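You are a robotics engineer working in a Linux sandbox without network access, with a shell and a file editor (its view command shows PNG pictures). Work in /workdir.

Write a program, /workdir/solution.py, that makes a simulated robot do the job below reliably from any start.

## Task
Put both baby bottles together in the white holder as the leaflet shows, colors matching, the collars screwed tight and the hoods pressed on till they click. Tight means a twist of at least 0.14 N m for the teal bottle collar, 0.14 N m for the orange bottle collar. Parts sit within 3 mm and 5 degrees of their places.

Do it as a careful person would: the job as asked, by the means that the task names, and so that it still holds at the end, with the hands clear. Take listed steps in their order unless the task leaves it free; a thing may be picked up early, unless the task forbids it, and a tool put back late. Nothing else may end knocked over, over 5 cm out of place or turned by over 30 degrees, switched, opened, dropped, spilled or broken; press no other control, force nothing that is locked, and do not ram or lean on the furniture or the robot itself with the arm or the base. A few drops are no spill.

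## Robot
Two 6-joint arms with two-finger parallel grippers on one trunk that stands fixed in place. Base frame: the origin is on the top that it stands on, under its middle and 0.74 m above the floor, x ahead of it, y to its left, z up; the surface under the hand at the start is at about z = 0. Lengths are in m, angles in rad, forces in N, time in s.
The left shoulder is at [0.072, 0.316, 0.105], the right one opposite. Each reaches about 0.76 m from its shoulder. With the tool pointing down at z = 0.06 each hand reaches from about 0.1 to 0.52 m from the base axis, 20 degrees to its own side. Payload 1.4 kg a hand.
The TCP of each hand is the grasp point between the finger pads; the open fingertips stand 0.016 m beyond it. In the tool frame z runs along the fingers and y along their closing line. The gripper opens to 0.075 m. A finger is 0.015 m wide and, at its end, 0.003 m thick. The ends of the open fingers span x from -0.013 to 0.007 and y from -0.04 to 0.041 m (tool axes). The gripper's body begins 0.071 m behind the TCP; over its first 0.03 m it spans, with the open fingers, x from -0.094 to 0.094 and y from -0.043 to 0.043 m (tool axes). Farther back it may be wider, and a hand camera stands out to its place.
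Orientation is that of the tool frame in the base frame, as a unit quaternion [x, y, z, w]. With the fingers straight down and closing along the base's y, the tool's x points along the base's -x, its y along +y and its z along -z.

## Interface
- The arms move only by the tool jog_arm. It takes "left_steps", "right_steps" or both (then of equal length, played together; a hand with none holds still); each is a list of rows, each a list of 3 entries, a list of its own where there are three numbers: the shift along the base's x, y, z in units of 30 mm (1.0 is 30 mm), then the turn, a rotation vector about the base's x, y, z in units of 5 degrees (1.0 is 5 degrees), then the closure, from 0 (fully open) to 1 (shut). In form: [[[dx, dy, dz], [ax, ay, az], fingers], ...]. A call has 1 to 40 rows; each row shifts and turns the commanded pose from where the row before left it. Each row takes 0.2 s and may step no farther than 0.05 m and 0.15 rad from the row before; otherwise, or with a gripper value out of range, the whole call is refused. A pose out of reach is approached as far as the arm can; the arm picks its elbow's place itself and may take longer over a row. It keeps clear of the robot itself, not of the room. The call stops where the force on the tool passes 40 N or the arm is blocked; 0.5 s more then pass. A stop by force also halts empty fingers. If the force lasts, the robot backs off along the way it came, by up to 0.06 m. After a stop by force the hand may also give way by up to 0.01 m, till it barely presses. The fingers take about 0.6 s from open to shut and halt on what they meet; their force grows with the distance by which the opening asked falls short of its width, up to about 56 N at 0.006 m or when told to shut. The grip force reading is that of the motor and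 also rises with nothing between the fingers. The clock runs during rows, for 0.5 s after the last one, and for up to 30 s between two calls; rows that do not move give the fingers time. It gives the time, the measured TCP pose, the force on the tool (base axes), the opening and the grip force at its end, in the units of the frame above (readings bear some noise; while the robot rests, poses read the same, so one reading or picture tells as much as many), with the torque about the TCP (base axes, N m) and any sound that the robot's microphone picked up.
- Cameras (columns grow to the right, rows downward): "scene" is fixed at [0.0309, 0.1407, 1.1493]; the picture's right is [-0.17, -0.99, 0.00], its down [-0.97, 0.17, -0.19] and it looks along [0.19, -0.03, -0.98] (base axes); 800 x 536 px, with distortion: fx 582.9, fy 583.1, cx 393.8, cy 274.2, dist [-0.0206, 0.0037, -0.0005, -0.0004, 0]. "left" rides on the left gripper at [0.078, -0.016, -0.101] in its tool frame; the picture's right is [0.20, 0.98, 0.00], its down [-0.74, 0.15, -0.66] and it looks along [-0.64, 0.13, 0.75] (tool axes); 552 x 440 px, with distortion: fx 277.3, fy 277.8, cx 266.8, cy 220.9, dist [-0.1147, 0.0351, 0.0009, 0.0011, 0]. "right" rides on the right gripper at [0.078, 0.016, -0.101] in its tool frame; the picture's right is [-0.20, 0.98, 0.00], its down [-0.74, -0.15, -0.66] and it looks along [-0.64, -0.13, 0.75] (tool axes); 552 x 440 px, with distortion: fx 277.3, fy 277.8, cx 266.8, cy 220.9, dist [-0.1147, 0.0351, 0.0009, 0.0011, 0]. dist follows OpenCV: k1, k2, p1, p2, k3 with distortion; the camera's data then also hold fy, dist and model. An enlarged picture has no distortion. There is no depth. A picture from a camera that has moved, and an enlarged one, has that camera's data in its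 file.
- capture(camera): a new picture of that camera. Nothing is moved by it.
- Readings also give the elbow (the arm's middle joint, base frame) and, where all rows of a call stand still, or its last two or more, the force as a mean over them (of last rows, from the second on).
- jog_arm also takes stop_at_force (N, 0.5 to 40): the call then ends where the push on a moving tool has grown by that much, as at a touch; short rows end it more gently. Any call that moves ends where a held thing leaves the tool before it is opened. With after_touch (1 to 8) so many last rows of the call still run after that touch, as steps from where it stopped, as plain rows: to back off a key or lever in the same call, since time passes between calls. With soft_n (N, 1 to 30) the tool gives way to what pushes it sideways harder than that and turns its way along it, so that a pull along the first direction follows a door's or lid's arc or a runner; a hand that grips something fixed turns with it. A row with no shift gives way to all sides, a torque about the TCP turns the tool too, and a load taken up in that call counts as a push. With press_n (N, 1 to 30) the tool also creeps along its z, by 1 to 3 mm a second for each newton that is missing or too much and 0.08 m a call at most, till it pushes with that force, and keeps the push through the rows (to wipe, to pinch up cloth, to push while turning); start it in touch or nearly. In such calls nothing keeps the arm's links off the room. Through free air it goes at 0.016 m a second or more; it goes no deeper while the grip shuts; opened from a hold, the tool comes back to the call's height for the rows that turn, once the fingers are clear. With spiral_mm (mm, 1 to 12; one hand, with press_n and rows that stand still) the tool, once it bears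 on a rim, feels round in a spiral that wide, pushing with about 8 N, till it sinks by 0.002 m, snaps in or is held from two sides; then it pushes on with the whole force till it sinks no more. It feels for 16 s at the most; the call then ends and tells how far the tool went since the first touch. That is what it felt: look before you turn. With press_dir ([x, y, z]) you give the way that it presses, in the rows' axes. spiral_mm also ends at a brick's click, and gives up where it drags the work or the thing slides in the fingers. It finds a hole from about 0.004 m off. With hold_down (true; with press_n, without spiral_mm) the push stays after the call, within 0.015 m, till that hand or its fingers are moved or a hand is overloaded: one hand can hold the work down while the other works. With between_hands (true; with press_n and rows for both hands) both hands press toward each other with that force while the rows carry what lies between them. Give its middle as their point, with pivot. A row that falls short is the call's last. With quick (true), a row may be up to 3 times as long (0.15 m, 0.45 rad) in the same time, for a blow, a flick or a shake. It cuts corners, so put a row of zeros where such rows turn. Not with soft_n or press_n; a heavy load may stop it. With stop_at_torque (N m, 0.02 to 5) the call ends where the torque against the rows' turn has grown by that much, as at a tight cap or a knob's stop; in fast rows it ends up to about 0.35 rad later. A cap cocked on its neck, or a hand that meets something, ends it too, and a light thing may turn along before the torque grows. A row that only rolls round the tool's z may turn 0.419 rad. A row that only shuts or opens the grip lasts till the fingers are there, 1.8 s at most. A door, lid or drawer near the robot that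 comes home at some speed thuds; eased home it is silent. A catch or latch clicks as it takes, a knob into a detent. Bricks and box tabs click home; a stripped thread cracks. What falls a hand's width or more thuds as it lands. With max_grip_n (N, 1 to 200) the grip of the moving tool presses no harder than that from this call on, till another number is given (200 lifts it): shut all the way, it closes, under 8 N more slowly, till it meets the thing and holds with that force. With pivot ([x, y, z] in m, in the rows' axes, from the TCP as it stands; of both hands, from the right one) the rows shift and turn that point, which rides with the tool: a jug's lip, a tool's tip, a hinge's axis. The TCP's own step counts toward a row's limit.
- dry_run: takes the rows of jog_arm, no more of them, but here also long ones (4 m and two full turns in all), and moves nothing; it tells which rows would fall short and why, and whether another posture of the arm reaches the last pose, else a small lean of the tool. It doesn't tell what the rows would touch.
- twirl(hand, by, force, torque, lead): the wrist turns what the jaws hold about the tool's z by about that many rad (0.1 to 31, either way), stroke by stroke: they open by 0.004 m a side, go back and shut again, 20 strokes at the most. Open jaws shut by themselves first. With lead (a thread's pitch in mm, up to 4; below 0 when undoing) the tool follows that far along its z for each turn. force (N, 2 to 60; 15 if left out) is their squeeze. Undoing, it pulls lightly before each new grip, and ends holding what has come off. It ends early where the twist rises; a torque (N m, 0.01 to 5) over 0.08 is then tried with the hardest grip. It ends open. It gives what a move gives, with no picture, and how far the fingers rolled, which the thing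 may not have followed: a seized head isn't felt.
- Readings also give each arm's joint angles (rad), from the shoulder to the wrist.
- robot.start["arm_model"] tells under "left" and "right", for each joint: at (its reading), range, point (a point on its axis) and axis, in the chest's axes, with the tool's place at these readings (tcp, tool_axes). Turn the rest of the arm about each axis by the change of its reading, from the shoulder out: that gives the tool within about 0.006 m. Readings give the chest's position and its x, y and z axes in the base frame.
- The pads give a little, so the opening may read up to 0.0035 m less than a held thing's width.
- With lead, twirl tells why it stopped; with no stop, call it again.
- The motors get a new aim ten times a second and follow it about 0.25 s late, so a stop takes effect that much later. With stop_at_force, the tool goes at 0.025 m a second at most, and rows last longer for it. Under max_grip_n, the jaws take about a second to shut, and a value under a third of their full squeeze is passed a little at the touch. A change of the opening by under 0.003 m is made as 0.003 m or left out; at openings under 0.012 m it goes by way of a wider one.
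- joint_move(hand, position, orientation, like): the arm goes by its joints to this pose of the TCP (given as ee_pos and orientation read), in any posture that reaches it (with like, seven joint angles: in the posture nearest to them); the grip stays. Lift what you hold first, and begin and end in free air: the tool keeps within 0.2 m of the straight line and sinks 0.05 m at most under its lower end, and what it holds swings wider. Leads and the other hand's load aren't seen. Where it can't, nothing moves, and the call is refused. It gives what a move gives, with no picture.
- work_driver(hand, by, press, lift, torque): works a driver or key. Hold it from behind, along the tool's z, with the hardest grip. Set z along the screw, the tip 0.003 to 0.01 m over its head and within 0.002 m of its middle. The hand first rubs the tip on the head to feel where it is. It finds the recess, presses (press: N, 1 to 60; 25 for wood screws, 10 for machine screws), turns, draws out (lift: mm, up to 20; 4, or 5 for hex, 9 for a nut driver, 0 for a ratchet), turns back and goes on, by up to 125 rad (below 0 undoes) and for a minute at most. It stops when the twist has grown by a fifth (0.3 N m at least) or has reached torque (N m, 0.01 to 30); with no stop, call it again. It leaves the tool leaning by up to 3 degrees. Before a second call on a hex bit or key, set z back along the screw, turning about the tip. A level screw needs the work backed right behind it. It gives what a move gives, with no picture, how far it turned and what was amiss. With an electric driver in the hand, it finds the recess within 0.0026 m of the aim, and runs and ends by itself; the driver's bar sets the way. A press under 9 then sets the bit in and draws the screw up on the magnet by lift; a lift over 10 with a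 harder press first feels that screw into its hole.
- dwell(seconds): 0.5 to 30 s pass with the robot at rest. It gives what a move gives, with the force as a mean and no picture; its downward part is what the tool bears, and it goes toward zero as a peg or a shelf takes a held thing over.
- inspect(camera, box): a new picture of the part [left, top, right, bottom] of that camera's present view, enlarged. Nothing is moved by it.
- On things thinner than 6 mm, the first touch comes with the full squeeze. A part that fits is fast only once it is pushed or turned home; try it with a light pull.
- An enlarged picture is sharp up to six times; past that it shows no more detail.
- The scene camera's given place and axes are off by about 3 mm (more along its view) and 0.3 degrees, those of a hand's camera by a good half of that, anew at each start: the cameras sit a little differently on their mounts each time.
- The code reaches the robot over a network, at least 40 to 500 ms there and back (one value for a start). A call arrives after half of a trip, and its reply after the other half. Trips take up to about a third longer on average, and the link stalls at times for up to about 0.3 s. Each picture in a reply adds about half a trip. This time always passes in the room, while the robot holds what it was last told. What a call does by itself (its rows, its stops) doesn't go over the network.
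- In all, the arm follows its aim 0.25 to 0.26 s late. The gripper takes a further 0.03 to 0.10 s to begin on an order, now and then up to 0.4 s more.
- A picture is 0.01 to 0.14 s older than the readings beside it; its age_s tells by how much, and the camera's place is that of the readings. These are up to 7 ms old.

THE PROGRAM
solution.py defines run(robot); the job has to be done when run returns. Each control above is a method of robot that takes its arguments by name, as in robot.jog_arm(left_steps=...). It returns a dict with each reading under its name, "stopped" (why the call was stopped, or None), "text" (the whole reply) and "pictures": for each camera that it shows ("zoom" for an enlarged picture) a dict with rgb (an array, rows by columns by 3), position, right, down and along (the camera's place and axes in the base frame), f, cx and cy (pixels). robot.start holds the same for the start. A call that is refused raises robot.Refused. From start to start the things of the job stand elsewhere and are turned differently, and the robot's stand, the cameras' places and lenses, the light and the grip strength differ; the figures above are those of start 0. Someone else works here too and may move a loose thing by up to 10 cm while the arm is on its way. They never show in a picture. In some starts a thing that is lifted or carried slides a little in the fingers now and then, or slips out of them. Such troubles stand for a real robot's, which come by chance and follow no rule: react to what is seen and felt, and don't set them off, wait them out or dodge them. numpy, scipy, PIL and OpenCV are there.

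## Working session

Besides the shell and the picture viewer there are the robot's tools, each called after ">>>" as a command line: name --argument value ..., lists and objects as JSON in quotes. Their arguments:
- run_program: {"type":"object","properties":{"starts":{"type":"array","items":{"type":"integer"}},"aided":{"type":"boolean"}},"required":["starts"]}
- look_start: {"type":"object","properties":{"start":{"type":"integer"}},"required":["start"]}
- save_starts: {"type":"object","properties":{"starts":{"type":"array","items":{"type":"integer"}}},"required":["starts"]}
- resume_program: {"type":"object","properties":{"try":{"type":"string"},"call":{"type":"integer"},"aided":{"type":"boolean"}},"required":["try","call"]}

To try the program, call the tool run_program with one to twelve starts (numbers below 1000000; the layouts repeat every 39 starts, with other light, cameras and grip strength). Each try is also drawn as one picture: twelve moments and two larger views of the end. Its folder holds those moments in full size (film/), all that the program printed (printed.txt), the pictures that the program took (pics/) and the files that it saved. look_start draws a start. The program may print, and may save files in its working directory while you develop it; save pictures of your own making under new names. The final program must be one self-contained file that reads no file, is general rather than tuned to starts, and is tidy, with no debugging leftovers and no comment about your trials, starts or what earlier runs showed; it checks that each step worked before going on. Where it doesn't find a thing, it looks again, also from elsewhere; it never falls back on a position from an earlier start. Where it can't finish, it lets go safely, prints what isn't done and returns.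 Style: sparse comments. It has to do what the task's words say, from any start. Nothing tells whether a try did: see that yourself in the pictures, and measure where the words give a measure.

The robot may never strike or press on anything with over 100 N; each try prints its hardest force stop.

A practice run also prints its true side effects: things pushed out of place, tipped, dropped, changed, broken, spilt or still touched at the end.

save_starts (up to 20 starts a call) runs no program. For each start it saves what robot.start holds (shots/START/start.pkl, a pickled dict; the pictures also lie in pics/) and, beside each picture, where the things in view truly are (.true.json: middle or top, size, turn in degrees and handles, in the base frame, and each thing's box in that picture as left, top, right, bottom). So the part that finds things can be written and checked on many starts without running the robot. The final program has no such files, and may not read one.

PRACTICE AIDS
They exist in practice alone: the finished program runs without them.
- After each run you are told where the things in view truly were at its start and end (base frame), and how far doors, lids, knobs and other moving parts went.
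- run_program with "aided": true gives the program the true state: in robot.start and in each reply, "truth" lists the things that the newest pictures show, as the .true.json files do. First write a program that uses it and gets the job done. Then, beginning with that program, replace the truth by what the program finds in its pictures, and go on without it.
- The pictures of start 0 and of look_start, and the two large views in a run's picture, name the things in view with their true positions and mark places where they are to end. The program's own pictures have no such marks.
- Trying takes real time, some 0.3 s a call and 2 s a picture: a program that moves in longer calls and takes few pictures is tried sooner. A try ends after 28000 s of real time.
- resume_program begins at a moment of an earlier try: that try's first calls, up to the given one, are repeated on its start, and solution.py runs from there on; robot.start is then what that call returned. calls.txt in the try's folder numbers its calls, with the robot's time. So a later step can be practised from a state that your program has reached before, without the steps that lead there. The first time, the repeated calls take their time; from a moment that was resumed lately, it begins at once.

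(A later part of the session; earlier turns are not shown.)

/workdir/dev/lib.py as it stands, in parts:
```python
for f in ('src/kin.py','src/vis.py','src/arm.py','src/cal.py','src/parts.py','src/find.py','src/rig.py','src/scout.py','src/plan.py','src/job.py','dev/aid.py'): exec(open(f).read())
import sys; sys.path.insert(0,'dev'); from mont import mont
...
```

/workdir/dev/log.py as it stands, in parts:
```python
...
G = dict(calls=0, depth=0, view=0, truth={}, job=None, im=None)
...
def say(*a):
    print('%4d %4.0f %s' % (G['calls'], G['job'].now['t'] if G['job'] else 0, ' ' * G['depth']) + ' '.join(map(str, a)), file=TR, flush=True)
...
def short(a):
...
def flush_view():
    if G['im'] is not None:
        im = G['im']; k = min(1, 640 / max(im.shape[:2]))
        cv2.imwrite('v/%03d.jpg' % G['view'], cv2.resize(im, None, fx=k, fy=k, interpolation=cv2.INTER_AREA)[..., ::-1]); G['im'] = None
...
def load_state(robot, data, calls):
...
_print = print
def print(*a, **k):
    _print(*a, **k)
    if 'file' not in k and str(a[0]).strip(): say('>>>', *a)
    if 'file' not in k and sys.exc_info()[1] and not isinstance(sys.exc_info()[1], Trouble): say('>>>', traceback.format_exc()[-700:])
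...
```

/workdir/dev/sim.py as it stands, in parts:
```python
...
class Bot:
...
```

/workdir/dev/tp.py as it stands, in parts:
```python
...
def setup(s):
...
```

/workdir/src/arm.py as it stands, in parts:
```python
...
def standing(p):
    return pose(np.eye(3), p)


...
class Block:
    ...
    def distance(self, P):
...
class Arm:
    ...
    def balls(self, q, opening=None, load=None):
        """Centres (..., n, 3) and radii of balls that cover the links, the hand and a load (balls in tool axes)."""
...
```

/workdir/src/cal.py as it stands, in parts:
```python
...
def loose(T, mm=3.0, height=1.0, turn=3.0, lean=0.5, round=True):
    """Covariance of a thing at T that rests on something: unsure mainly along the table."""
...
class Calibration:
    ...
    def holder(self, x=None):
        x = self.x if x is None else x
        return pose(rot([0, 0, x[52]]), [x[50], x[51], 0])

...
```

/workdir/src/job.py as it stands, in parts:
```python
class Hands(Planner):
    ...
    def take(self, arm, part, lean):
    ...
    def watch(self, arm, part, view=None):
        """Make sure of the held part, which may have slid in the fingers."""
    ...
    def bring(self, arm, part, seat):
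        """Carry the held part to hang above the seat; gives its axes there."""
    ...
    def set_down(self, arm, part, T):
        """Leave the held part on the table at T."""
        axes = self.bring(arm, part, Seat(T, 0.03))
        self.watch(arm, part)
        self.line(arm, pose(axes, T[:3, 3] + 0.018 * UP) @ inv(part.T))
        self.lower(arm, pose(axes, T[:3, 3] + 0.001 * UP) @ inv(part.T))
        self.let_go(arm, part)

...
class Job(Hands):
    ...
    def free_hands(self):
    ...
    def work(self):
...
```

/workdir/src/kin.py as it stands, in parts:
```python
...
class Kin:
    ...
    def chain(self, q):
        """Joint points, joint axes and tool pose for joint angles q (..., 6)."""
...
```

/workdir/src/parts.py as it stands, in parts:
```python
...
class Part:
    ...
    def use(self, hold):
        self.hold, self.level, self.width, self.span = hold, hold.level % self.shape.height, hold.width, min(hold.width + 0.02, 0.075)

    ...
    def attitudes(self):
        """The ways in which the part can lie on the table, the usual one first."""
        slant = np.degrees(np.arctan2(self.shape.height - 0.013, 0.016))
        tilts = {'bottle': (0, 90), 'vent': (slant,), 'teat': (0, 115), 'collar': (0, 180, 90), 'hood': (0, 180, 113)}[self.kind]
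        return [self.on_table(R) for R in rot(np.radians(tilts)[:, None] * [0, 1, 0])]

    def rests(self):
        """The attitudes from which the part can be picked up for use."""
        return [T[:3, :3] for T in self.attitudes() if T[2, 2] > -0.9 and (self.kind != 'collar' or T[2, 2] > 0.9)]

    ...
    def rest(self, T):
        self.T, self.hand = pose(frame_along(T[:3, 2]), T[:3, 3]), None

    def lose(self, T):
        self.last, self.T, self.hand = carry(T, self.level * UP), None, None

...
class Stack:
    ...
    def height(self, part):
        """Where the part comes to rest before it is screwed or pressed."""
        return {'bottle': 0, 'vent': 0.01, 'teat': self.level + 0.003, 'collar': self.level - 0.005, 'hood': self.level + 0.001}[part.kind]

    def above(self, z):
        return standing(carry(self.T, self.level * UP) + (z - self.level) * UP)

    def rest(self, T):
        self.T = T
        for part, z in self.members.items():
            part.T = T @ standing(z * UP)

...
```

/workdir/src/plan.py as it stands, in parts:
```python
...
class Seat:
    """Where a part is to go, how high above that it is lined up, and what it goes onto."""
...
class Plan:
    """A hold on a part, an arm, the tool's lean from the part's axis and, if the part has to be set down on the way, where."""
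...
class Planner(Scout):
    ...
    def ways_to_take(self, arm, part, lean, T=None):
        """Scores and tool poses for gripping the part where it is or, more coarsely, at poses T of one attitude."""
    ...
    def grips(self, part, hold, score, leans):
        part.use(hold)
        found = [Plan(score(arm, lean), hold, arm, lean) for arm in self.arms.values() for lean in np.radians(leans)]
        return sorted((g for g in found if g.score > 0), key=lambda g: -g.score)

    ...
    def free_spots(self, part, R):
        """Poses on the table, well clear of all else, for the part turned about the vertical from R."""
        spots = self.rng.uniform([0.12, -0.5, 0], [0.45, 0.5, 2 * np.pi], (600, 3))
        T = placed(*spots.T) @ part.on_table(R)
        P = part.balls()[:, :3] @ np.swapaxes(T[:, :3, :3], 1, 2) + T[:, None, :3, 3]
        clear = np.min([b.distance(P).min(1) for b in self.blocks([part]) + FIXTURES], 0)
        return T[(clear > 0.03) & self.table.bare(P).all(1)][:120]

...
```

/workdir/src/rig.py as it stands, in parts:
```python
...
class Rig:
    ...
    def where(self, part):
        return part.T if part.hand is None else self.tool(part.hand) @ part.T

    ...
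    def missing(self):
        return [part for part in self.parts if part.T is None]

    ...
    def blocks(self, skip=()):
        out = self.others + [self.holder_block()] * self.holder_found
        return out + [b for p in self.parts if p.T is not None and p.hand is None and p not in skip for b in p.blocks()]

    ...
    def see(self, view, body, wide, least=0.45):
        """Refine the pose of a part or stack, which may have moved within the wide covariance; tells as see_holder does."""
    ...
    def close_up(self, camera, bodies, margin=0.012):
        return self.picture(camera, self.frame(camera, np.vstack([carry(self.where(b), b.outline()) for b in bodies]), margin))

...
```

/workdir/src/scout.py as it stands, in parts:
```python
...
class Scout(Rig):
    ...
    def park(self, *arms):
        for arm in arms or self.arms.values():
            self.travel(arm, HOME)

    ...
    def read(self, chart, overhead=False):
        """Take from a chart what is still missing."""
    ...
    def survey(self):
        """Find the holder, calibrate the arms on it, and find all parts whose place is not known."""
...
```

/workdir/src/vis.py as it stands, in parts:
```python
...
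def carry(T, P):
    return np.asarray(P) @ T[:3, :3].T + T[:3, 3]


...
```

```bash
cd /workdir && export OMP_NUM_THREADS=1; (timeout 560 python dev/stress.py shift $(seq 0 2 76) > /tmp/a.txt 2>&1 & timeout 560 python dev/stress.py shift $(seq 1 2 77) > /tmp/b.txt 2>&1; wait); sort -n /tmp/a.txt /tmp/b.txt | grep -v 's Both bottles are together.$' | cut -c1-700; cat /tmp/a.txt /tmp/b.txt | wc -l
```

```text
8 275 calls 360s cpu 26s Trouble: no way to get the orange collar to its place @mount<advance | Trouble: no way to get the orange collar to its place @mount<advance | Trouble: no way to get the orange collar to its place @mount<advance | Trouble: no way to get the orange collar to its place @mount<advance | Not done: the orange collar is not on the orange side; the orange hood is not on the orange side; the teal hood is not on the teal side | ['short bottle(0.25,0.11)', 'teat*(0.42,-0.16)', 'orange collar*(0.21,-0.38)']
9 158 calls 161s cpu 19s Trouble: no way to get the teat to its place @mount<advance | Trouble: no way to get the teat to its place @mount<advance | Trouble: no way to get the teat to its place @mount<advance | Trouble: no way to get the teat to its place @mount<advance | Not done: the orange collar is not on the orange side; the orange hood is not on the orange side; the teat is not on the teal side; the teal collar is not on the teal side; the teal hood is not on the teal side | ['teat(0.53,0.09)', 'teat(0.60,0.44)', 'tall bottle(0.25,0.38)']
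25 236 calls 305s cpu 32s Trouble: no way to get the orange collar to its place @mount<advance | Trouble: no way to get the orange collar to its place @mount<advance | Trouble: no way to get the orange collar to its place @mount<advance | Trouble: no way to get the orange collar to its place @mount<advance | Not done: the orange collar is not on the orange side; the orange hood is not on the orange side; the teal hood is not on the teal side | ['orange collar*(0.42,-0.13)', 'tall vent(0.31,0.15)', 'short bottle(0.26,0.28)']
29 281 calls 365s cpu 32s Trouble: no way to get the teal collar to its place @mount<advance | Trouble: no way to get the teal collar to its place @mount<advance | Trouble: no way to get the teal collar to its place @mount<advance | Trouble: no way to get the teal collar to its place @mount<advance | Not done: the orange hood is not on the orange side; the teal collar is not on the teal side; the teal hood is not on the teal side | ['orange collar(0.16,0.07)', 'teal collar*(0.45,-0.21)', 'teat(0.23,-0.20)']
48 137 calls 129s cpu 13s Trouble: no way to get the teat to its place @mount<advance | Trouble: no way to get the teat to its place @mount<advance | Trouble: no way to get the teat to its place @mount<advance | Trouble: no way to get the teat to its place @mount<advance | Not done: the orange collar is not on the orange side; the orange hood is not on the orange side; the teat is not on the teal side; the teal collar is not on the teal side; the teal hood is not on the teal side | ['tall bottle(0.15,0.36)', 'teat(0.53,0.34)', 'orange hood(0.54,-0.26)']
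52 141 calls 136s cpu 11s Trouble: no way to get the teat to its place @mount<advance | Trouble: no way to get the teat to its place @mount<advance | Trouble: no way to get the teat to its place @mount<advance | Trouble: no way to get the teat to its place @mount<advance | Not done: the orange collar is not on the orange side; the orange hood is not on the orange side; the teat is not on the teal side; the teal collar is not on the teal side; the teal hood is not on the teal side | ['tall vent(0.16,-0.05)', 'orange hood(0.37,-0.47)', 'teat(0.51,0.13)']
53 229 calls 308s cpu 28s Trouble: no way to get the orange collar to its place @mount<advance | Trouble: no way to get the orange collar to its place @mount<advance | Trouble: no way to get the orange collar to its place @mount<advance | Trouble: no way to get the orange collar to its place @mount<advance | Not done: the orange collar is not on the orange side; the orange hood is not on the orange side; the teal hood is not on the teal side | ['teat(0.53,0.52)', 'orange hood(0.53,-0.22)', 'orange collar*(0.39,-0.16)']
70 412 calls 578s cpu 18s Trouble: no way to set the teal collar down @bring<set_down<mount<advance | Trouble: no way to set the teal collar down @bring<set_down<mount<advance | Both bottles are together. | ['teat(0.51,0.42)', 'teal collar*(0.28,-0.42)', 'orange hood(0.34,-0.28)']
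78
```

```bash
cd /workdir && cat > /tmp/t2.py <<'EOF'
exec(open('dev/sim.py').read().split('\nif __name__')[0])
import matplotlib; matplotlib.use('Agg')
EOF
python -c "import matplotlib" ; cat > /tmp/t2.py <<'EOF'
exec(open('dev/sim.py').read().split('\nif __name__')[0])
for n,xy in ((9,(.53,.09)),(9,(.60,.44)),(48,(.53,.34)),(52,(.51,.13))):
    job=setup(n%39)
    print(n,'leaflet',[(T[:2,3].round(3),np.degrees(np.arctan2(T[1,0],T[0,0])).round()) for _,T in job.leaflets],'stand',job.stand[:2,3].round(3),'holder',job.cal.holder()[:2,3].round(3))
    print([(p.name,p.T[:2,3].round(2)) for p in job.parts if p.T is not None])
    p=min([p for p in job.parts if p.kind=='teat' and p.T is not None],key=lambda p:np.linalg.norm(p.T[:2,3]-xy))
    p.rest(standing([*xy,0]))
    P=carry(p.T,p.balls()[:,:3]); print(' gaps',np.round(sorted((b.distance(P)-.007).min() for b in job.blocks([p])),3)[:4])
    for p.daring in (0,.012):
      for h in p.holds:
        print('  ',p.daring,h.level,[(g.arm.side,round(np.degrees(g.lean)),round(g.score,2)) for g in job.grips(p,h,lambda arm,lean: job.ways_to_take(arm,p,lean)[0].max(),np.arange(-60,91,10))][:6])
EOF
OMP_NUM_THREADS=1 python /tmp/t2.py; grep -h -i "moved\|someone" runs/*/printed.txt | head -5; ls runs | tail -20
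```

```text
9 leaflet [(array([0.486, 0.176]), np.float64(-2.0)), (array([ 0.493, -0.691]), np.float64(0.0))] stand [0.402 0.441] holder [0.302 0.184]
[('short bottle', array([0.42, 0.17])), ('short vent', array([0.12, 0.51])), ('teat', array([0.51, 0.43])), ('orange collar', array([0.2 , 0.12])), ('orange hood', array([ 0.49, -0.19])), ('tall bottle', array([0.2 , 0.34])), ('tall vent', array([0.33, 0.34])), ('teat', array([0.43, 0.08])), ('teal collar', array([ 0.33, -0.03])), ('teal hood', array([ 0.21, -0.04]))]
 gaps [0.013 0.017 0.088 0.162]
   0 0.015 []
   0 0.034 []
   0.012 0.015 []
   0.012 0.034 []
9 leaflet [(array([0.486, 0.176]), np.float64(-2.0)), (array([ 0.493, -0.691]), np.float64(0.0))] stand [0.402 0.441] holder [0.302 0.184]
[('short bottle', array([0.42, 0.17])), ('short vent', array([0.12, 0.51])), ('teat', array([0.51, 0.43])), ('orange collar', array([0.2 , 0.12])), ('orange hood', array([ 0.49, -0.19])), ('tall bottle', array([0.2 , 0.34])), ('tall vent', array([0.33, 0.34])), ('teat', array([0.43, 0.08])), ('teal collar', array([ 0.33, -0.03])), ('teal hood', array([ 0.21, -0.04]))]
 gaps [0.037 0.078 0.143 0.17 ]
   0 0.015 []
   0 0.034 [('left', 50, np.float64(0.82)), ('left', 40, np.float64(0.5))]
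   0.012 0.015 [('left', 50, np.float64(0.39)), ('left', 40, np.float64(0.37)), ('left', 30, np.float64(0.31))]
   0.012 0.034 [('left', 50, np.float64(0.82)), ('left', 40, np.float64(0.5)), ('left', 30, np.float64(0.31)), ('left', 60, np.float64(0.28))]
48 leaflet [(array([0.486, 0.176]), np.float64(-2.0)), (array([ 0.493, -0.691]), np.float64(0.0))] stand [0.402 0.441] holder [0.302 0.184]
[('short bottle', array([0.42, 0.17])), ('short vent', array([0.12, 0.51])), ('teat', array([0.51, 0.43])), ('orange collar', array([0.2 , 0.12])), ('orange hood', array([ 0.49, -0.19])), ('tall bottle', array([0.2 , 0.34])), ('tall vent', array([0.33, 0.34])), ('teat', array([0.43, 0.08])), ('teal collar', array([ 0.33, -0.03])), ('teal hood', array([ 0.21, -0.04]))]
 gaps [0.005 0.025 0.073 0.154]
   0 0.015 []
   0 0.034 []
   0.012 0.015 []
   0.012 0.034 []
52 leaflet [(array([ 0.478, -0.076]), np.float64(1.0))] stand [0.405 0.136] holder [ 0.255 -0.099]
[('short bottle', array([0.32, 0.08])), ('short vent', array([0.13, 0.2 ])), ('teat', array([0.49, 0.2 ])), ('orange collar', array([ 0.2 , -0.34])), ('orange hood', array([ 0.4 , -0.38])), ('tall bottle', array([0.2 , 0.34])), ('tall vent', array([ 0.16, -0.03])), ('teat', array([ 0.37, -0.19])), ('teal collar', array([ 0.31, -0.36])), ('teal hood', array([ 0.17, -0.5 ]))]
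 gaps [0.002 0.029 0.05  0.085]
   0 0.015 []
   0 0.034 []
   0.012 0.015 []
   0.012 0.034 []
Trouble: a part has been moved
Trouble: a part has been moved
Trouble: a part has been moved
Trouble: a part has been moved
Trouble: a part has been moved
046_start179
046_start192
046_start196
046_start197
047_start159
047_start160
047_start161
047_start162
047_start163
047_start164
047_start165
047_start166
047_start167
047_start168
048_start160
048_start169
048_start170
048_start171
048_start172
048_start174Traceback (most recent call last):
  File "<string>", line 1, in <module>
    import matplotlib
ModuleNotFoundError: No module named 'matplotlib'
```

```bash
cd /workdir && grep -n -A2 "def rests" src_old*/parts.py | grep return; cp -r src src_old9; python - <<'EOF'
s=open('src/parts.py').read()
a="if T[2, 2] > -0.9 and (self.kind != 'collar' or T[2, 2] > 0.9)]"
assert a in s
open('src/parts.py','w').write(s.replace(a,"if T[2, 2] > -0.9]"))
EOF
export OMP_NUM_THREADS=1; (timeout 560 python dev/stress.py shift 8 25 70 > /tmp/a.txt 2>&1 & timeout 560 python dev/stress.py shift 29 53 > /tmp/b.txt 2>&1; wait); sort -n /tmp/a.txt /tmp/b.txt | cut -c1-700; cat dev/log.py; cat res; cat dev/aid.py
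```

```text
src_old3/parts.py-81-        return [T[:3, :3] for T in self.attitudes() if T[2, 2] > -0.9 and (self.kind != 'collar' or T[2, 2] > 0.9)]
src_old4/parts.py-80-        return [T[:3, :3] for T in self.attitudes() if T[2, 2] > -0.9 and (self.kind != 'collar' or T[2, 2] > 0.9)]
src_old5/parts.py-82-        return [T[:3, :3] for T in self.attitudes() if T[2, 2] > -0.9 and (self.kind != 'collar' or T[2, 2] > 0.9)]
src_old6/parts.py-82-        return [T[:3, :3] for T in self.attitudes() if T[2, 2] > -0.9 and (self.kind != 'collar' or T[2, 2] > 0.9)]
src_old7/parts.py-82-        return [T[:3, :3] for T in self.attitudes() if T[2, 2] > -0.9 and (self.kind != 'collar' or T[2, 2] > 0.9)]
src_old8/parts.py-82-        return [T[:3, :3] for T in self.attitudes() if T[2, 2] > -0.9 and (self.kind != 'collar' or T[2, 2] > 0.9)]
8 420 calls 597s cpu 14s Both bottles are together.
25 381 calls 544s cpu 20s Both bottles are together.
29 427 calls 614s cpu 20s Both bottles are together.
53 393 calls 560s cpu 14s Both bottles are together.
70 385 calls 542s cpu 12s Both bottles are together.


import sys, io, os, pickle, time, traceback, base64, zlib
np.set_printoptions(suppress=True, linewidth=200)
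TR = open('trace.txt', 'w'); os.makedirs('v', exist_ok=True)
G = dict(calls=0, depth=0, view=0, truth={}, job=None, im=None)
TN = {'tall bottle': 'tall baby bottle', 'short bottle': 'short baby bottle', 'tall vent': 'long vent tube', 'short vent': 'short vent tube', 'teat': 'wide teat'}
def tname(name): return TN.get(name) or name.replace(' ', ' bottle ')
def say(*a):
    print('%4d %4.0f %s' % (G['calls'], G['job'].now['t'] if G['job'] else 0, ' ' * G['depth']) + ' '.join(map(str, a)), file=TR, flush=True)
def mm(v): return '(%s)' % ','.join('%.0f' % (1000 * x) for x in v)
def mm1(v): return '(%s)' % ','.join('%.1f' % (1000 * x) for x in v)
def short(a):
    if isinstance(a, Part): return a.name
    if isinstance(a, Stack): return a.colour + '-stack'
    if isinstance(a, Plan): return short((a.score, a.arm, a.lean, a.relay)) + ' w%s' % (a.hold and a.hold[2])
    if isinstance(a, Arm): return a.side[0].upper()
    if isinstance(a, (float, np.floating)): return '%.2f' % a
    if isinstance(a, (bool, np.bool_, int, str)) or a is None: return str(a)
    if isinstance(a, np.ndarray) and a.shape == (4, 4): return mm(a[:3, 3])
    if isinstance(a, np.ndarray) and a.shape == (3,): return mm(a)
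    if isinstance(a, np.ndarray) and a.ndim == 1: return '[%d]' % len(a)
    if isinstance(a, (tuple, list)) and len(a) < 6: return ' '.join(map(short, a))
    return '_'
def off(job, body):
    part = body if isinstance(body, Part) else next(iter(body.members), None)
    if part is None or part.T is None: return '-'
    T = job.where(part); mid = carry(T, [0, 0, part.shape.height / 2]); tilt = np.degrees(np.arccos(T[2, 2].clip(-1, 1)))
    s = '%s t%.0f' % (mm(mid), tilt)
    c = G['truth'].get(tname(part.name))
    if c:
        o = min(c, key=lambda o: np.linalg.norm(o['centre'] - mid)); s += ' err%s T%d' % (mm(mid - o['centre']), o['tilt'])
    if part.hand is not None:
        s += ' in%s %.0f' % (mm1(carry(part.T, part.level * UP)), np.degrees(np.arctan2(part.T[0, 2], -part.T[2, 2])))
    return s
def flush_view():
    if G['im'] is not None:
        im = G['im']; k = min(1, 640 / max(im.shape[:2]))
        cv2.imwrite('v/%03d.jpg' % G['view'], cv2.resize(im, None, fx=k, fy=k, interpolation=cv2.INTER_AREA)[..., ::-1]); G['im'] = None
def around(cls, name):
    def deco(f):
        old = getattr(cls, name); setattr(cls, name, lambda self, *a, **k: f(old, self, *a, **k))
    return deco
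@around(Rig, 'call')
def _(old, self, control, **k):
    G['job'] = self; r = old(self, control, **k); G['calls'] += 1
    if r.get('pictures') and r.get('truth'):
        for n in {o['name'] for o in r['truth']}: G['truth'][n] = [o for o in r['truth'] if o['name'] == n]
    if r.get('stopped') or r.get('heard'): say('!!', r.get('stopped'), r.get('heard'))
    return r
@around(Rig, 'picture')
def _(old, self, *a, **k):
    flush_view(); v = old(self, *a, **k); G['view'] += 1; G['im'] = v.rgb.copy(); v.number = G['view']; return v
@around(Rig, 'fit')
def _(old, self, view, shape, T, cov, target=None):
    f = old(self, view, shape, T, cov, target); G['fits'] = G.get('fits', '') + ' q%.2f/%.2f' % (f.quality, f.seen)
    if G['im'] is not None and G['im'].shape == view.rgb.shape:
        E = f.visible(f.T)[0]
        if len(E):
            for q in image_edges(view, E, f.T)[0]: cv2.circle(G['im'], tuple(np.clip(np.round(q), -99, 9999).astype(int).tolist()), 1, (255, 0, 255) if f.quality > 0.4 else (255, 0, 0), -1)
    return f
@around(Rig, 'see')
def _(old, self, view, body, *a, **k):
    G['fits'] = ''; r = old(self, view, body, *a, **k); say('see', short(body), 'v%d' % view.number, view.name[0], r, G['fits'], off(self, body)); return r
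@around(Rig, 'see_holder')
def _(old, self, view, *a):
    G['fits'] = ''; r = old(self, view, *a); h = self.cal.holder()[:3, 3]; o = G['truth'].get('bottle holder')
    say('holder v%d' % view.number, view.name[0], r, G['fits'], 's%.0f' % getattr(self.cal, 'surprise', 0), mm(h[:2]), 'err' + mm(h[:2] - o[0]['centre'][:2]) if o else ''); return r
@around(Rig, 'fingers')
def _(old, self, arm, opening, *a, **k):
    old(self, arm, opening, *a, **k)
    if opening == 0 and (a[0] < 25 or a[0] == 48): say('shut %.1f' % (1000 * arm.opening))
@around(Rig, 'lower')
def _(old, self, arm, T):
    r = old(self, arm, T); say('lower', r, mm1(self.tool(arm)[:3, 3] - T[:3, 3]), np.round(self.now[arm.side + '_force'])); return r
@around(Scout, 'read')
def _(old, self, chart, *a, **k):
    before, n, t = self.missing(), len(self.guesses), time.process_time(); rgb = chart.rgb.copy()
    G['charts'] = G.get('charts', 0) + 1
    cv2.imwrite('v/chart%d.jpg' % G['charts'], rgb[..., ::-1], [cv2.IMWRITE_JPEG_QUALITY, 97]); np.savez_compressed('v/chart%d' % G['charts'], eye=chart.T[:3, 3], known=np.packbits(chart.known))
    old(self, chart, *a, **k)
    say('read chart%d %.0fs' % (G['charts'], time.process_time() - t), ' '.join('%s%.2f' % (k[0], v) for k, v in self.shares.items()), 'others', len(self.others), 'missing:', [p.name for p in self.missing()], 'guess:', [s.name + mm(s.T[:2, 3]) for s in self.guesses[n:]])
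    for p in before:
        if p.T is not None: say(' +', p.name, off(self, p))
@around(Scout, 'read_leaflets')
def _(old, self, camera):
    old(self, camera); o = G['truth'].get('leaflet')
    say('leaflets', camera, ['%.2f%s' % (w, mm(carry(T, [0.0965, 0, 0])[:2])) for w, T in self.leaflets], mm(o[0]['centre'][:2]) if o else '')
class Saver(pickle.Pickler):
    def persistent_id(self, o):
        if isinstance(o, type) and globals().get(o.__name__) is o: return o.__name__
        if o is G['job'].robot: return 'robot'
        if isinstance(o, np.ndarray) and o.size > 200000 and not any(o is getattr(G['job'].table, k, None) for k in ('table', 'near', 'known')): return 'none'
def save_state(job):
    b = io.BytesIO(); now = job.now; job.now = {k: v for k, v in now.items() if k != 'pictures'}
    job.lens = {k: v for k, v in job.lens.items()}; Saver(b).dump(job); job.now = now; open('v/state%d.bin' % G['calls'], 'wb').write(zlib.compress(b.getvalue(), 1))
def load_state(robot, data, calls):
    class Loader(pickle.Unpickler):
        def persistent_load(self, i): return robot if i == 'robot' else None if i == 'none' else globals()[i]
    job = Loader(io.BytesIO(zlib.decompress(base64.b64decode(data)))).load(); job.now = {**job.now, **robot.start}; G['calls'] = calls
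    fresh = [Stack('orange', ORANGE, 'short', Holder.HOLE, 90), Stack('teal', TEAL, 'tall', -Holder.HOLE, 140)]
    for a, b in list(zip(job.parts, [p for s in fresh for p in s.parts])) + list(zip(job.stacks, fresh)):
        for k, v in b.__dict__.items():
            if k not in a.__dict__ or k == 'holds': a.__dict__[k] = v
    [a.__dict__.setdefault(k, v) for s, a in job.arms.items() for k, v in Arm(s).__dict__.items()]; job.__dict__.setdefault('missed', []); job.__dict__.setdefault('astray', False)
    return job
def traced(name, keep=False):
    cls = next(c for c in Job.__mro__ if name in c.__dict__)
    @around(cls, name)
    def _(old, self, *a, **k):
        G['job'] = self
        if keep: save_state(self)
        if name != 'advance': say(name, *map(short, a)); G['depth'] += 1
        try:
            r = old(self, *a, **k)
            if r is not None and name != 'advance' and short(r) != '_': say('->', short(r))
            return r
        finally: G['depth'] -= name != 'advance'
for _n in 'overview peer calibrate plan take set_down set_aside place sits sweep screw stiffest press'.split(): traced(_n)
@around(Job, 'stroke')
def _(old, self, arm, part, poses, push):
    r = old(self, arm, part, poses, push); say('stroke', push, '%.2f' % r); return r
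@around(Job, 'sunk')
def _(old, self, *a):
    r = old(self, *a); say('sunk', r and '%.1f' % (1000 * r)); return r
for _n in ('advance', 'survey'): traced(_n, True)
Job.PATIENCE = 9
_print = print
def print(*a, **k):
    _print(*a, **k)
    if 'file' not in k and str(a[0]).strip(): say('>>>', *a)
    if 'file' not in k and sys.exc_info()[1] and not isinstance(sys.exc_info()[1], Trouble): say('>>>', traceback.format_exc()[-700:])
_run = run
def run(robot):
    try:
        if 'STATE' in globals(): load_state(robot, *STATE).work()
        else: _run(robot)
    except Exception: print(traceback.format_exc()[-900:])
    finally: flush_view(); say('end', __import__('resource').getrusage(0).ru_maxrss // 1024, 'MB'); _print(' ' * 3000)
#!/bin/sh
# res RUNFOLDER CALL [extra files]: build a solution that goes on from that state
cd /workdir; d=$1; c=$2; shift; shift
python -c "import base64;print('\nSTATE = (%r, $c)' % base64.b64encode(open('runs/$d/v/state$c.bin','rb').read()))" > dev/_state.py
./mk "$@" dev/log.py dev/_state.py


import pickle, time
LOGV = []
def truthT(o):
    R = rot([0, 0, np.radians(o['yaw'])])
    if o['tilt'] > 45: R = R @ rot([np.radians(o['tilt']), 0, 0])
    return pose(R, np.array(o['centre']) - R[:, 2] * o['size'][2] / 2)
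KINDS = {'tall baby bottle': ('bottle', lambda: bottle_shape(140, TEAL)), 'short baby bottle': ('bottle', lambda: bottle_shape(90, ORANGE)),
         'long vent tube': ('vent', lambda: vent_shape(141)), 'short vent tube': ('vent', lambda: vent_shape(91)), 'wide teat': ('teat', teat_shape),
         'teal bottle collar': ('collar', lambda: collar_shape(TEAL)), 'orange bottle collar': ('collar', lambda: collar_shape(ORANGE)),
         'teal bottle hood': ('hood', lambda: hood_shape(TEAL)), 'orange bottle hood': ('hood', lambda: hood_shape(ORANGE))}
def from_truth(rig, things):
    rig.parts, rig.others = [], [Block(pose(rot([0, 0.49, 0]), [0.57, 0.0, 0.133]), [0.01, 0.25, 0.16])]
    for o in things:
        T = pose(rot([0, 0, np.radians(o['yaw'])]), o['centre']); s = np.array(o['size']) / 2
        if o['name'] in KINDS:
            k, mk = KINDS[o['name']]; p = Part(o['name'], k, mk()); p.rest(truthT(o))
            p.cov = seen_from(pose(p.T[:3, :3], [0, 0, 0]), spread(3, 3, 1, .3, .3, 3 if k == 'vent' else 0)); rig.parts.append(p)
        elif o['name'] == 'bottle holder':
            if not rig.holder_found: rig.cal.loosen(3, truthT(o)); rig.holder_found = True
        elif o['name'] == 'drying stand': rig.others += [Block(pose(T[:3, :3], [*o['centre'][:2], 0]), [s[0], s[1], .006])] + [post(*carry(T, p)[:2], .012, .05) for p in ([-.045, 0, 0], [-.1, 0, 0]) if abs(p[0]) < s[0] and abs(p[1]) < s[1]]
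        elif 'leaflet' in o['name']: pass
        else: rig.others.append(Block(T, s))
def fmt(T): return np.round(untwist(T) * np.repeat([1e3, 57.3], 3), 1)
def spy(rig):
    old = rig.picture
    def pic(*a, **k):
        v = old(*a, **k); LOGV.append(dict(rgb=v.rgb, f=v.f, c=v.c, T=v.T, name=v.name, q=v.q, t=rig.now['t'], doubt=rig.cal.doubt(v.name, v.q))); return v
    rig.picture = pic
def done():
    pickle.dump(LOGV, open('log.pkl', 'wb')); print(' ' * 3000)
```

```bash
cd /workdir && cat > dev/eflip.py <<'EOF'


def flip(job, part, k):
    R = part.attitudes()[k][:3, :3]
    leans = np.arange(-60, 91, 10) if part.T[2, 2] > .8 else np.arange(-140, 141, 10)
    takes = job.grips(part, part.holds[0], lambda arm, lean: job.ways_to_take(arm, part, lean)[0].max(), leans)
    T = job.free_spots(part, R); plans = []
    for g in takes:
        score = np.minimum(g.score, job.ways_to_take(g.arm, part, g.lean, T)[0].max(1))
        plans.append(Plan(score.max(), g.hold, g.arm, g.lean, T[np.argmax(score)]))
    plan = max(plans, key=lambda p: p.score); say('FLIP', part.name, k, short(plan))
    job.take(plan.arm, part, plan.lean); job.set_down(plan.arm, part, plan.relay)
    say('FLIPPED', job.see(job.close_up(plan.arm.side, [part], .025), part, loose(part.T, 7, 5, 8, 7)))


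def run(robot):
    job = Job(robot); G['job'] = job
    try:
        for name in ('orange collar', 'teal hood'):
            part = next(p for p in job.parts if p.name == name)
            for _ in range(4):
                try:
                    job.free_hands(); job.survey()
                    if part.T[2, 2] > .8: flip(job, part, 2)
                    if part.T[2, 2] > -.8: flip(job, part, 1)
                    job.park(); part.lose(part.T); break
                except Trouble as e: print('prelude', e)
        say('PRELUDE DONE'); job.work()
    except Exception: print(traceback.format_exc()[-900:])
    finally: flush_view(); say('end'); _print(' ' * 3000)
EOF
./mk dev/log.py dev/eflip.py
```

```text
(no output)
```

>>> run_program --starts '[159,162]' --aided true

```text
start 159: the program ran to its end; ended at 1593 s after 857 calls; force stops 0; side effects: none; picture: runs/049_start159/film.png
truly, at the start (base frame, m): bottle holder middle [0.22, -0.226, 0.016], turned -76.0 degrees; tall baby bottle middle [0.308, -0.009, 0.07], turned 55.0 degrees; long vent tube middle [0.536, 0.099, 0.013], turned 78.0 degrees; wide teat middle [0.436, 0.22, 0.019], turned -113.0 degrees; short baby bottle middle [0.208, 0.116, 0.045], turned 113.0 degrees; short vent tube middle [0.039, -0.116, 0.013], turned 15.0 degrees; wide teat middle [0.443, -0.214, 0.019], turned -96.0 degrees; teal bottle collar middle [0.33, -0.561, 0.01], turned -84.0 degrees; teal bottle hood middle [0.409, -0.394, 0.024], turned -11.0 degrees; orange bottle collar middle [0.165, -0.456, 0.01], turned -5.0 degrees; orange bottle hood middle [0.278, -0.438, 0.024], turned -173.0 degrees; leaflet middle [0.598, -0.2, 0.133], turned -90.0 degrees; drying stand middle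 [0.41, 0.035, 0.023], turned -90.0 degrees
truly, at the end (base frame, m): bottle holder middle [0.219, -0.226, 0.016], turned -76.0 degrees; tall baby bottle middle [0.209, -0.177, 0.076], turned -47.0 degrees; long vent tube middle [0.208, -0.177, 0.087], turned -99.0 degrees; short baby bottle middle [0.232, -0.276, 0.051], turned -19.0 degrees; short vent tube middle [0.232, -0.275, 0.062], turned 32.0 degrees; teal bottle collar middle [0.209, -0.177, 0.145], turned -146.0 degrees; teal bottle hood middle [0.209, -0.177, 0.17], turned -92.0 degrees; orange bottle collar middle [0.232, -0.276, 0.095], turned 174.0 degrees; orange bottle hood middle [0.232, -0.276, 0.12], turned -100.0 degrees; blue button rim middle [0.245, -0.74, 0.012], turned -90.0 degrees; pink button rim middle [0.315, -0.74, 0.012], turned -90.0 degrees

start 162: the program ran to its end; ended at 1459 s after 843 calls; force stops 0; side effects: none; picture: runs/049_start162/film.png
truly, at the start (base frame, m): bottle holder middle [0.213, -0.227, 0.016], turned -64.0 degrees; tall baby bottle middle [0.085, 0.143, 0.07], turned 21.0 degrees; long vent tube middle [0.302, 0.371, 0.013], turned 63.0 degrees; wide teat middle [0.526, 0.172, 0.019], turned 65.0 degrees; short baby bottle middle [0.31, 0.08, 0.045], turned 69.0 degrees; short vent tube middle [0.466, 0.037, 0.013], turned -64.0 degrees; wide teat middle [0.162, -0.003, 0.019], turned -62.0 degrees; teal bottle collar middle [0.401, -0.46, 0.01], turned -152.0 degrees; teal bottle hood middle [0.149, -0.447, 0.024], turned -7.0 degrees; orange bottle collar middle [0.362, -0.302, 0.01], turned -69.0 degrees; orange bottle hood middle [0.438, -0.146, 0.024], turned -136.0 degrees; drying stand middle [0.407, 0.124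, 0.023], turned -89.0 degrees; leaflet middle [0.602, -0.109, 0.133], turned -88.0 degrees; pink button rim middle [0.315, -0.64, 0.012], turned -90.0 degrees; blue button rim middle [0.245, -0.64, 0.012], turned -90.0 degrees; orange button rim middle [0.385, -0.71, 0.012], turned -90.0 degrees
truly, at the end (base frame, m): bottle holder middle [0.213, -0.227, 0.016], turned -65.0 degrees; tall baby bottle middle [0.193, -0.179, 0.076], turned 13.0 degrees; long vent tube middle [0.193, -0.179, 0.087], turned 76.0 degrees; short baby bottle middle [0.236, -0.275, 0.051], turned 56.0 degrees; short vent tube middle [0.236, -0.275, 0.062], turned -53.0 degrees; teal bottle collar middle [0.193, -0.179, 0.145], turned 60.0 degrees; teal bottle hood middle [0.193, -0.179, 0.17], turned -114.0 degrees; orange bottle collar middle [0.236, -0.275, 0.095], turned -156.0 degrees; orange bottle hood middle [0.236, -0.275, 0.12], turned 174.0 degrees; blue button rim middle [0.245, -0.64, 0.012], turned -90.0 degrees; purple button rim middle [0.245, -0.71, 0.012], turned -90.0 degrees
```

```bash
cd /workdir && ./mk; for r in 049_start159 049_start162; do echo == $r; grep -E "FLIP|PRELUDE|>>>|!!|plan|->.* w|\+ (orange collar|teal hood)|set_down|set_aside" runs/$r/trace.txt | cut -c1-170; done; grep -o '"name": "[^"]*button[^"]*"' -rh shots | sort | uniq -c
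```

```text
== 049_start159
  77  184    + orange collar (160,-453,10) t0 err(-5,3,0) T0
  77  184    + teal hood (401,-391,24) t0 err(-8,3,-0) T0
  79  210 FLIP orange collar 2 -1.00 R 0.00 (418,-478,27) w0.056
  94  231 set_down R orange collar (418,-478,27)
  94  231 >>> prelude no way to set the orange collar down
  95  233 set_aside R orange collar
 124  287 FLIP orange collar 2 -1.00 R 0.35 (305,294,27) w0.056
 139  308 set_down R orange collar (305,294,27)
 139  308 >>> prelude no way to set the orange collar down
 140  309 set_aside R orange collar
 152  334 FLIP orange collar 2 -1.00 R 0.17 (180,245,27) w0.056
 165  355 set_down R orange collar (180,245,27)
 165  355 >>> prelude no way to set the orange collar down
 166  357 set_aside R orange collar
 178  375 FLIP orange collar 2 -1.00 R 0.00 (340,312,27) w0.056
 192  399 set_down R orange collar (340,312,27)
 192  399 >>> prelude no way to set the orange collar down
 193  401 set_aside R orange collar
 205  419 FLIP teal hood 2 -1.00 R 0.35 (452,-511,33) w0.056
 220  445 set_down R teal hood (452,-511,33)
 220  445 >>> prelude no way to set the teal hood down
 221  447 set_aside R teal hood
 233  468 FLIP teal hood 2 -1.00 R 0.35 (295,264,33) w0.056
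 248  495 set_down R teal hood (295,264,33)
 248  495 >>> prelude no way to set the teal hood down
 249  497 set_aside R teal hood
 261  519 FLIP teal hood 2 -1.00 R 0.35 (332,-269,33) w0.056
 276  546 set_down R teal hood (332,-269,33)
 277  547 >>> prelude no way to set the teal hood down
 278  548 set_aside R teal hood
 290  568 FLIP teal hood 2 -1.00 R 0.35 (312,230,33) w0.056
 305  595 set_down R teal hood (312,230,33)
 305  595 >>> prelude no way to set the teal hood down
 305  595 PRELUDE DONE
 306  596 set_aside R teal hood
 318  617 plan short bottle _
 318  617  -> 1.28 R 0.35 None w0.056
 353  674 plan tall bottle _
 353  674  -> 1.30 R 0.35 None w0.056
 388  721 plan short vent _
 388  721  -> 0.20 R -0.70 (248,-65,4) w0.04
 388  721 plan tall vent _
 388  721  -> 0.66 L 2.09 (216,-23,5) w0.042
 404  751 set_down L tall vent (216,-23,5)
 414  771 plan short vent _
 414  771  -> 0.20 L 1.92 (285,-105,4) w0.04
 414  771 plan tall vent _
 414  771  -> 1.24 L 1.40 None w0.042
 450  828 plan short vent _
 450  828  -> 0.20 L 1.92 (248,-41,4) w0.04
 467  854 set_down L short vent (248,-41,4)
 476  870 plan short vent _
 476  870  -> 1.01 R 0.70 None w0.042
 509  925 plan teat _
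 509  925  -> 1.27 R 0.52 None w0.033
 541  971 plan teat _
 541  971  -> 1.32 L 0.70 None w0.033
 575 1026 plan orange collar _
 575 1026  -> 1.21 R 0.52 None w0.056
 676 1235 plan teal collar _
 676 1235  -> 1.29 R 0.52 None w0.056
 761 1445 plan orange hood _
 761 1445  -> 1.13 R 0.35 None w0.056
 804 1513  !! None snap
 807 1517 plan teal hood _
 807 1517  -> 1.28 R 0.70 None w0.056
 851 1582  !! None snap
 857 1593 >>> Both bottles are together.
== 049_start162
  75  178    + orange collar (365,-300,10) t0 err(3,2,-0) T0
  75  178    + teal hood (154,-445,24) t0 err(5,2,0) T0
  77  205 FLIP orange collar 2 -1.00 R 0.17 (436,389,27) w0.056
  92  225 set_down R orange collar (436,389,27)
  92  225 >>> prelude no way to set the orange collar down
  93  227 set_aside R orange collar
 105  242 FLIP orange collar 2 -1.00 R 0.35 (319,-73,27) w0.056
 119  265 set_down R orange collar (319,-73,27)
 119  265 >>> prelude no way to set the orange collar down
 120  267 set_aside R orange collar
 132  284 FLIP orange collar 2 -1.00 R 0.35 (156,358,27) w0.056
 147  306 set_down R orange collar (156,358,27)
 147  306 >>> prelude no way to set the orange collar down
 148  308 set_aside R orange collar
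 160  328 FLIP orange collar 2 -1.00 R 0.35 (309,-361,27) w0.056
 175  350 set_down R orange collar (309,-361,27)
 175  350 >>> prelude no way to set the orange collar down
 176  352 set_aside R orange collar
 188  370 FLIP teal hood 2 -1.00 R 0.17 (279,279,33) w0.056
 203  393 set_down R teal hood (279,279,33)
 203  393 >>> prelude no way to set the teal hood down
 204  395 set_aside R teal hood
 216  411 FLIP teal hood 2 -1.00 R 0.35 (259,-37,33) w0.056
 231  434 set_down R teal hood (259,-37,33)
 231  434 >>> prelude no way to set the teal hood down
 232  435 set_aside R teal hood
 244  453 FLIP teal hood 2 -1.00 R 0.35 (184,333,33) w0.056
 260  478 set_down R teal hood (184,333,33)
 260  478 >>> prelude no way to set the teal hood down
 261  479 set_aside R teal hood
 273  495 FLIP teal hood 2 -1.00 R 0.35 (142,-432,33) w0.056
 288  518 set_down R teal hood (142,-432,33)
 288  518 >>> prelude no way to set the teal hood down
 288  518 PRELUDE DONE
 289  519 set_aside R teal hood
 301  535 plan short bottle _
 301  535  -> 1.28 R 0.35 None w0.056
 334  581 plan tall bottle _
 334  581  -> 1.18 R 0.52 None w0.056
 368  630 plan short vent _
 368  630  -> 0.25 L 1.75 (234,-36,4) w0.04
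 368  630 plan tall vent _
 368  630  -> 1.24 L 1.40 None w0.042
 403  686 plan short vent _
 403  686  -> 0.25 R 1.92 (356,-146,4) w0.04
 418  717 set_down R short vent (356,-146,4)
 427  732 plan short vent _
 427  732  -> 0.92 R 0.87 None w0.042
 463  782 plan teat _
 463  782  -> 1.28 R 0.52 None w0.033
 496  829 plan teat _
 496  829  -> 1.32 L 0.70 None w0.033
 529  882 plan orange collar _
 529  882  -> 1.26 R 0.52 None w0.056
 649 1117 plan teal collar _
 649 1117  -> 1.19 R 0.70 None w0.056
 738 1306 plan orange hood _
 738 1306  -> 1.23 R 0.52 None w0.056
 786 1372  !! None snap
 789 1377 plan teal hood _
 789 1377  -> 1.19 R 0.70 None w0.056
 837 1447  !! None snap
 843 1459 >>> Both bottles are together.
    117 "name": "blue button rim"
     30 "name": "green button rim"
    150 "name": "orange button rim"
    132 "name": "pink button rim"
     18 "name": "purple button rim"
     90 "name": "red button rim"
     18 "name": "teal button rim"
```

```bash
cd /workdir && cat > /tmp/t3.py <<'EOF'
exec(open('dev/sim.py').read().split('\nif __name__')[0])
job=setup(3)
for p in job.missing(): p.rest(job.free_spots(p,p.attitudes()[0][:3,:3])[0])
for name in ('orange collar','teal hood'):
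    part=next(p for p in job.parts if p.name==name)
    for k in range(3):
        R=part.attitudes()[k][:3,:3]; T=job.free_spots(part,R)
        for h in part.holds:
            part.use(h)
            print(name,k,h.aside,[(l,round(float(max(job.ways_to_take(a,part,np.radians(l),T)[0].max() for a in job.arms.values())),2)) for l in range(-180,181,10) if max(job.ways_to_take(a,part,np.radians(l),T)[0].max() for a in job.arms.values())>0])
    part.use(part.holds[0])
    for k in (1,2):
      for i in range(3):
        keep=part.T; part.rest(job.free_spots(part,part.attitudes()[k][:3,:3])[0]); st=job.stacks[0]
        st.T=job.cal.holder()@standing([st.x,0,st.FLOOR])
        print(name,k,part.T[:2,3].round(2),chain(job,part,Seat(st.above(st.height(part)),.06))); part.T=keep
EOF
OMP_NUM_THREADS=1 python /tmp/t3.py
```

```text
orange collar 0 0.0 [(-30, 1.09), (-20, 1.09), (-10, 1.09), (0, 1.09), (10, 1.1), (20, 1.09), (30, 1.09), (40, 1.09)]
orange collar 0 0.02 [(-10, 1.11), (0, 1.11), (10, 1.12), (20, 1.12), (30, 1.12)]
orange collar 0 -0.02 [(-10, 1.11), (0, 1.11), (10, 1.12), (20, 1.12), (30, 1.12)]
orange collar 1 0.0 [(-180, 0.73), (-170, 0.6), (-160, 0.5), (-150, 0.44), (-140, 0.42), (150, 0.5), (160, 0.53), (170, 0.6), (180, 0.73)]
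orange collar 1 0.02 []
orange collar 1 -0.02 []
orange collar 2 0.0 [(-130, 1.1), (-120, 1.11), (-110, 1.11), (-100, 1.1), (-90, 1.1), (-80, 1.11), (-70, 1.12), (-60, 1.12), (-50, 1.12), (-40, 1.09), (50, 1.1), (60, 1.11), (70, 1.1), (80, 1.1), (90, 1.1), (100, 1.11), (110, 1.12), (120, 1.12), (130, 1.12), (140, 1.09)]
orange collar 2 0.02 []
orange collar 2 -0.02 []
orange collar 1 [0.41 0.38] cL-130(0.15)>L80(0.80)
orange collar 1 [0.38 0.38] cL-130(0.16)>L80(0.77)
orange collar 1 [0.32 0.21] cR-130(0.16)>R70(0.37)
orange collar 2 [0.14 0.03] cL-70(0.67)>L60
orange collar 2 [0.3  0.49] cL60
orange collar 2 [ 0.39 -0.18] cR-60(0.64)>L60
teal hood 0 0.0 [(-40, 0.23), (-30, 1.1), (-20, 1.1), (-10, 1.09), (0, 1.09), (10, 1.1), (20, 1.11), (30, 1.1), (40, 1.1), (50, 0.16)]
teal hood 1 0.0 [(-180, 1.1), (-170, 1.11), (-160, 1.12), (-150, 1.12), (-140, 1.12), (-130, 1.1), (130, 0.71), (140, 1.12), (150, 1.11), (160, 1.11), (170, 1.1), (180, 1.1)]
teal hood 2 0.0 [(-160, 0.34), (-150, 1.11), (-140, 1.1), (-130, 1.1), (-120, 1.1), (-110, 1.1), (-100, 1.11), (-90, 1.12), (-80, 1.12), (-70, 1.12), (-60, 0.63), (70, 1.08), (80, 1.11), (90, 1.1), (100, 1.1), (110, 1.09), (120, 1.1), (130, 1.12), (140, 1.12), (150, 1.12), (160, 1.1)]
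teal hood 1 [0.17 0.37] hL140(0.48)>L70
teal hood 1 [ 0.37 -0.48] hR-140(0.39)>R70(0.76)
teal hood 1 [0.37 0.49] hL-130(0.65)>L70
teal hood 2 [0.33 0.38] hL-90(0.66)>L70
teal hood 2 [0.21 0.32] hL100(0.57)>L70
teal hood 2 [0.15 0.44] hL110(0.66)>L70
```

```bash
cd /workdir && ls runs/049_start159/v/*.bin | head -3; grep -n "" runs/049_start159/calls.txt | sed -n 76,82p | cut -c1-150; cat > dev/eflip.py <<'EOF'


def flip(job, part, k):
    part.daring = 0.008; part.use(part.holds[0])
    R = part.attitudes()[k][:3, :3]
    leans = np.arange(-60, 91, 10) if part.T[2, 2] > .8 else np.arange(-140, 141, 10)
    takes = job.grips(part, part.holds[0], lambda arm, lean: job.ways_to_take(arm, part, lean)[0].max(), leans)
    T = job.free_spots(part, R); plans = []
    T = T[(T[:, 0, 3] > .22) & (T[:, 0, 3] < .4)]
    for g in takes:
        score = np.minimum(g.score, job.ways_to_take(g.arm, part, g.lean, T)[0].max(1))
        plans.append(Plan(score.max(), g.hold, g.arm, g.lean, T[np.argmax(score)]))
    plan = max(plans, key=lambda p: p.score); print('FLIP', part.name, k, plan.score, plan.arm.side, plan.lean)
    assert plan.score > 0
    job.take(plan.arm, part, plan.lean); job.set_down(plan.arm, part, plan.relay)
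    print('FLIPPED', job.see(job.close_up(plan.arm.side, [part], .025), part, loose(part.T, 7, 5, 8, 7)), part.T[2, 2])


def trial(job, lose=True):
    part = next(p for p in job.parts if p.name == 'orange collar'); st = job.stacks[0]
    job.survey(); flip(job, part, 2); flip(job, part, 1); job.park()
    if lose: part.lose(part.T)
    print('PRELUDE DONE')
    for _ in range(5):
        try:
            job.free_hands(); job.survey()
            st.T = job.cal.holder() @ standing([st.x, 0, st.FLOOR]); seat = Seat(st.above(st.height(part)), .06)
            while True:
                plan = job.plan(part, seat); print('PLAN', part.T[2, 2], plan.score, plan.lean, plan.relay is not None)
                part.use(plan.hold); job.take(plan.arm, part, plan.lean)
                if plan.relay is None:
                    job.bring(plan.arm, part, seat); job.watch(plan.arm, part); print('UP', job.where(part)[2, 2]); return
                job.set_down(plan.arm, part, plan.relay)
        except Trouble as e:
            print('Trouble', e)
            for arm in job.arms.values():
                arm.failed, arm.aim = arm.failed + [arm.aim] * (arm.aim is not None), None


def run(robot):
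    try:
        job = G['job'] = load_state(robot, *STATE); trial(job)
    except Exception: print(traceback.format_exc()[-900:])
    finally: flush_view(); say('end'); _print(' ' * 3000)
EOF
cat > /tmp/t4.py <<'EOF'
exec(open('dev/sim.py').read().split('\nif __name__')[0]); exec(open('dev/eflip.py').read())
for seed in range(3):
    job=setup(159%39); job.robot=Bot(job); job.calibrated=job.risen=True; job.rng=np.random.default_rng(seed)
    for p in job.missing(): p.rest(job.free_spots(p,p.attitudes()[0][:3,:3])[0])
    trial(job,False); print(job.robot.calls)
EOF
OMP_NUM_THREADS=1 python /tmp/t4.py
```

```text
runs/049_start159/v/state103.bin
runs/049_start159/v/state148.bin
runs/049_start159/v/state174.bin
76:76 186.1 s inspect
77:77 186.7 s capture
78:78 207.5 s jog_arm
79:79 210.1 s jog_arm
80:80 211.5 s jog_arm
81:81 212.6 s jog_arm
82:82 215.7 s jog_arm
FLIP orange collar 2 0.22245069816888718 right 0.8726646259971648
FLIPPED True -0.00014690289549870402
FLIP orange collar 1 -1.0 right -1.2217304763960306Traceback (most recent call last):
  File "/tmp/t4.py", line 5, in <module>
    trial(job,False); print(job.robot.calls)
    ~~~~~^^^^^^^^^^^
  File "<string>", line 21, in trial
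  File "<string>", line 14, in flip
AssertionError
```

```bash
cd /workdir && ls runs/049_start159/v/*.bin | sed 's/.*state//' | sort -n | head -4; python - <<'EOF'
s=open('dev/eflip.py').read()
s=s.replace("""        plans.append(""","""        if k == 2: score = np.minimum(score, np.max([job.ways_to_take(a, part, np.radians(-130), T)[0].max(1) for a in job.arms.values()], 0) / 5)
        plans.append(""").replace("part.daring = 0.008","part.daring = 0.01")
open('dev/eflip.py','w').write(s)
EOF
OMP_NUM_THREADS=1 python /tmp/t4.py
```

```text
2.bin
103.bin
148.bin
174.bin
FLIP orange collar 2 0.011168916111522712 right 0.8726646259971648
FLIPPED True -0.00014690289549870402
FLIP orange collar 1 0.05479458168170349 right -2.2689280275926285Traceback (most recent call last):
  File "/tmp/t4.py", line 5, in <module>
    trial(job,False); print(job.robot.calls)
    ~~~~~^^^^^^^^^^^
  File "<string>", line 22, in trial
  File "<string>", line 16, in flip
  File "<string>", line 82, in set_down
  File "<string>", line 66, in bring
Trouble: no way to set the orange collar down
```

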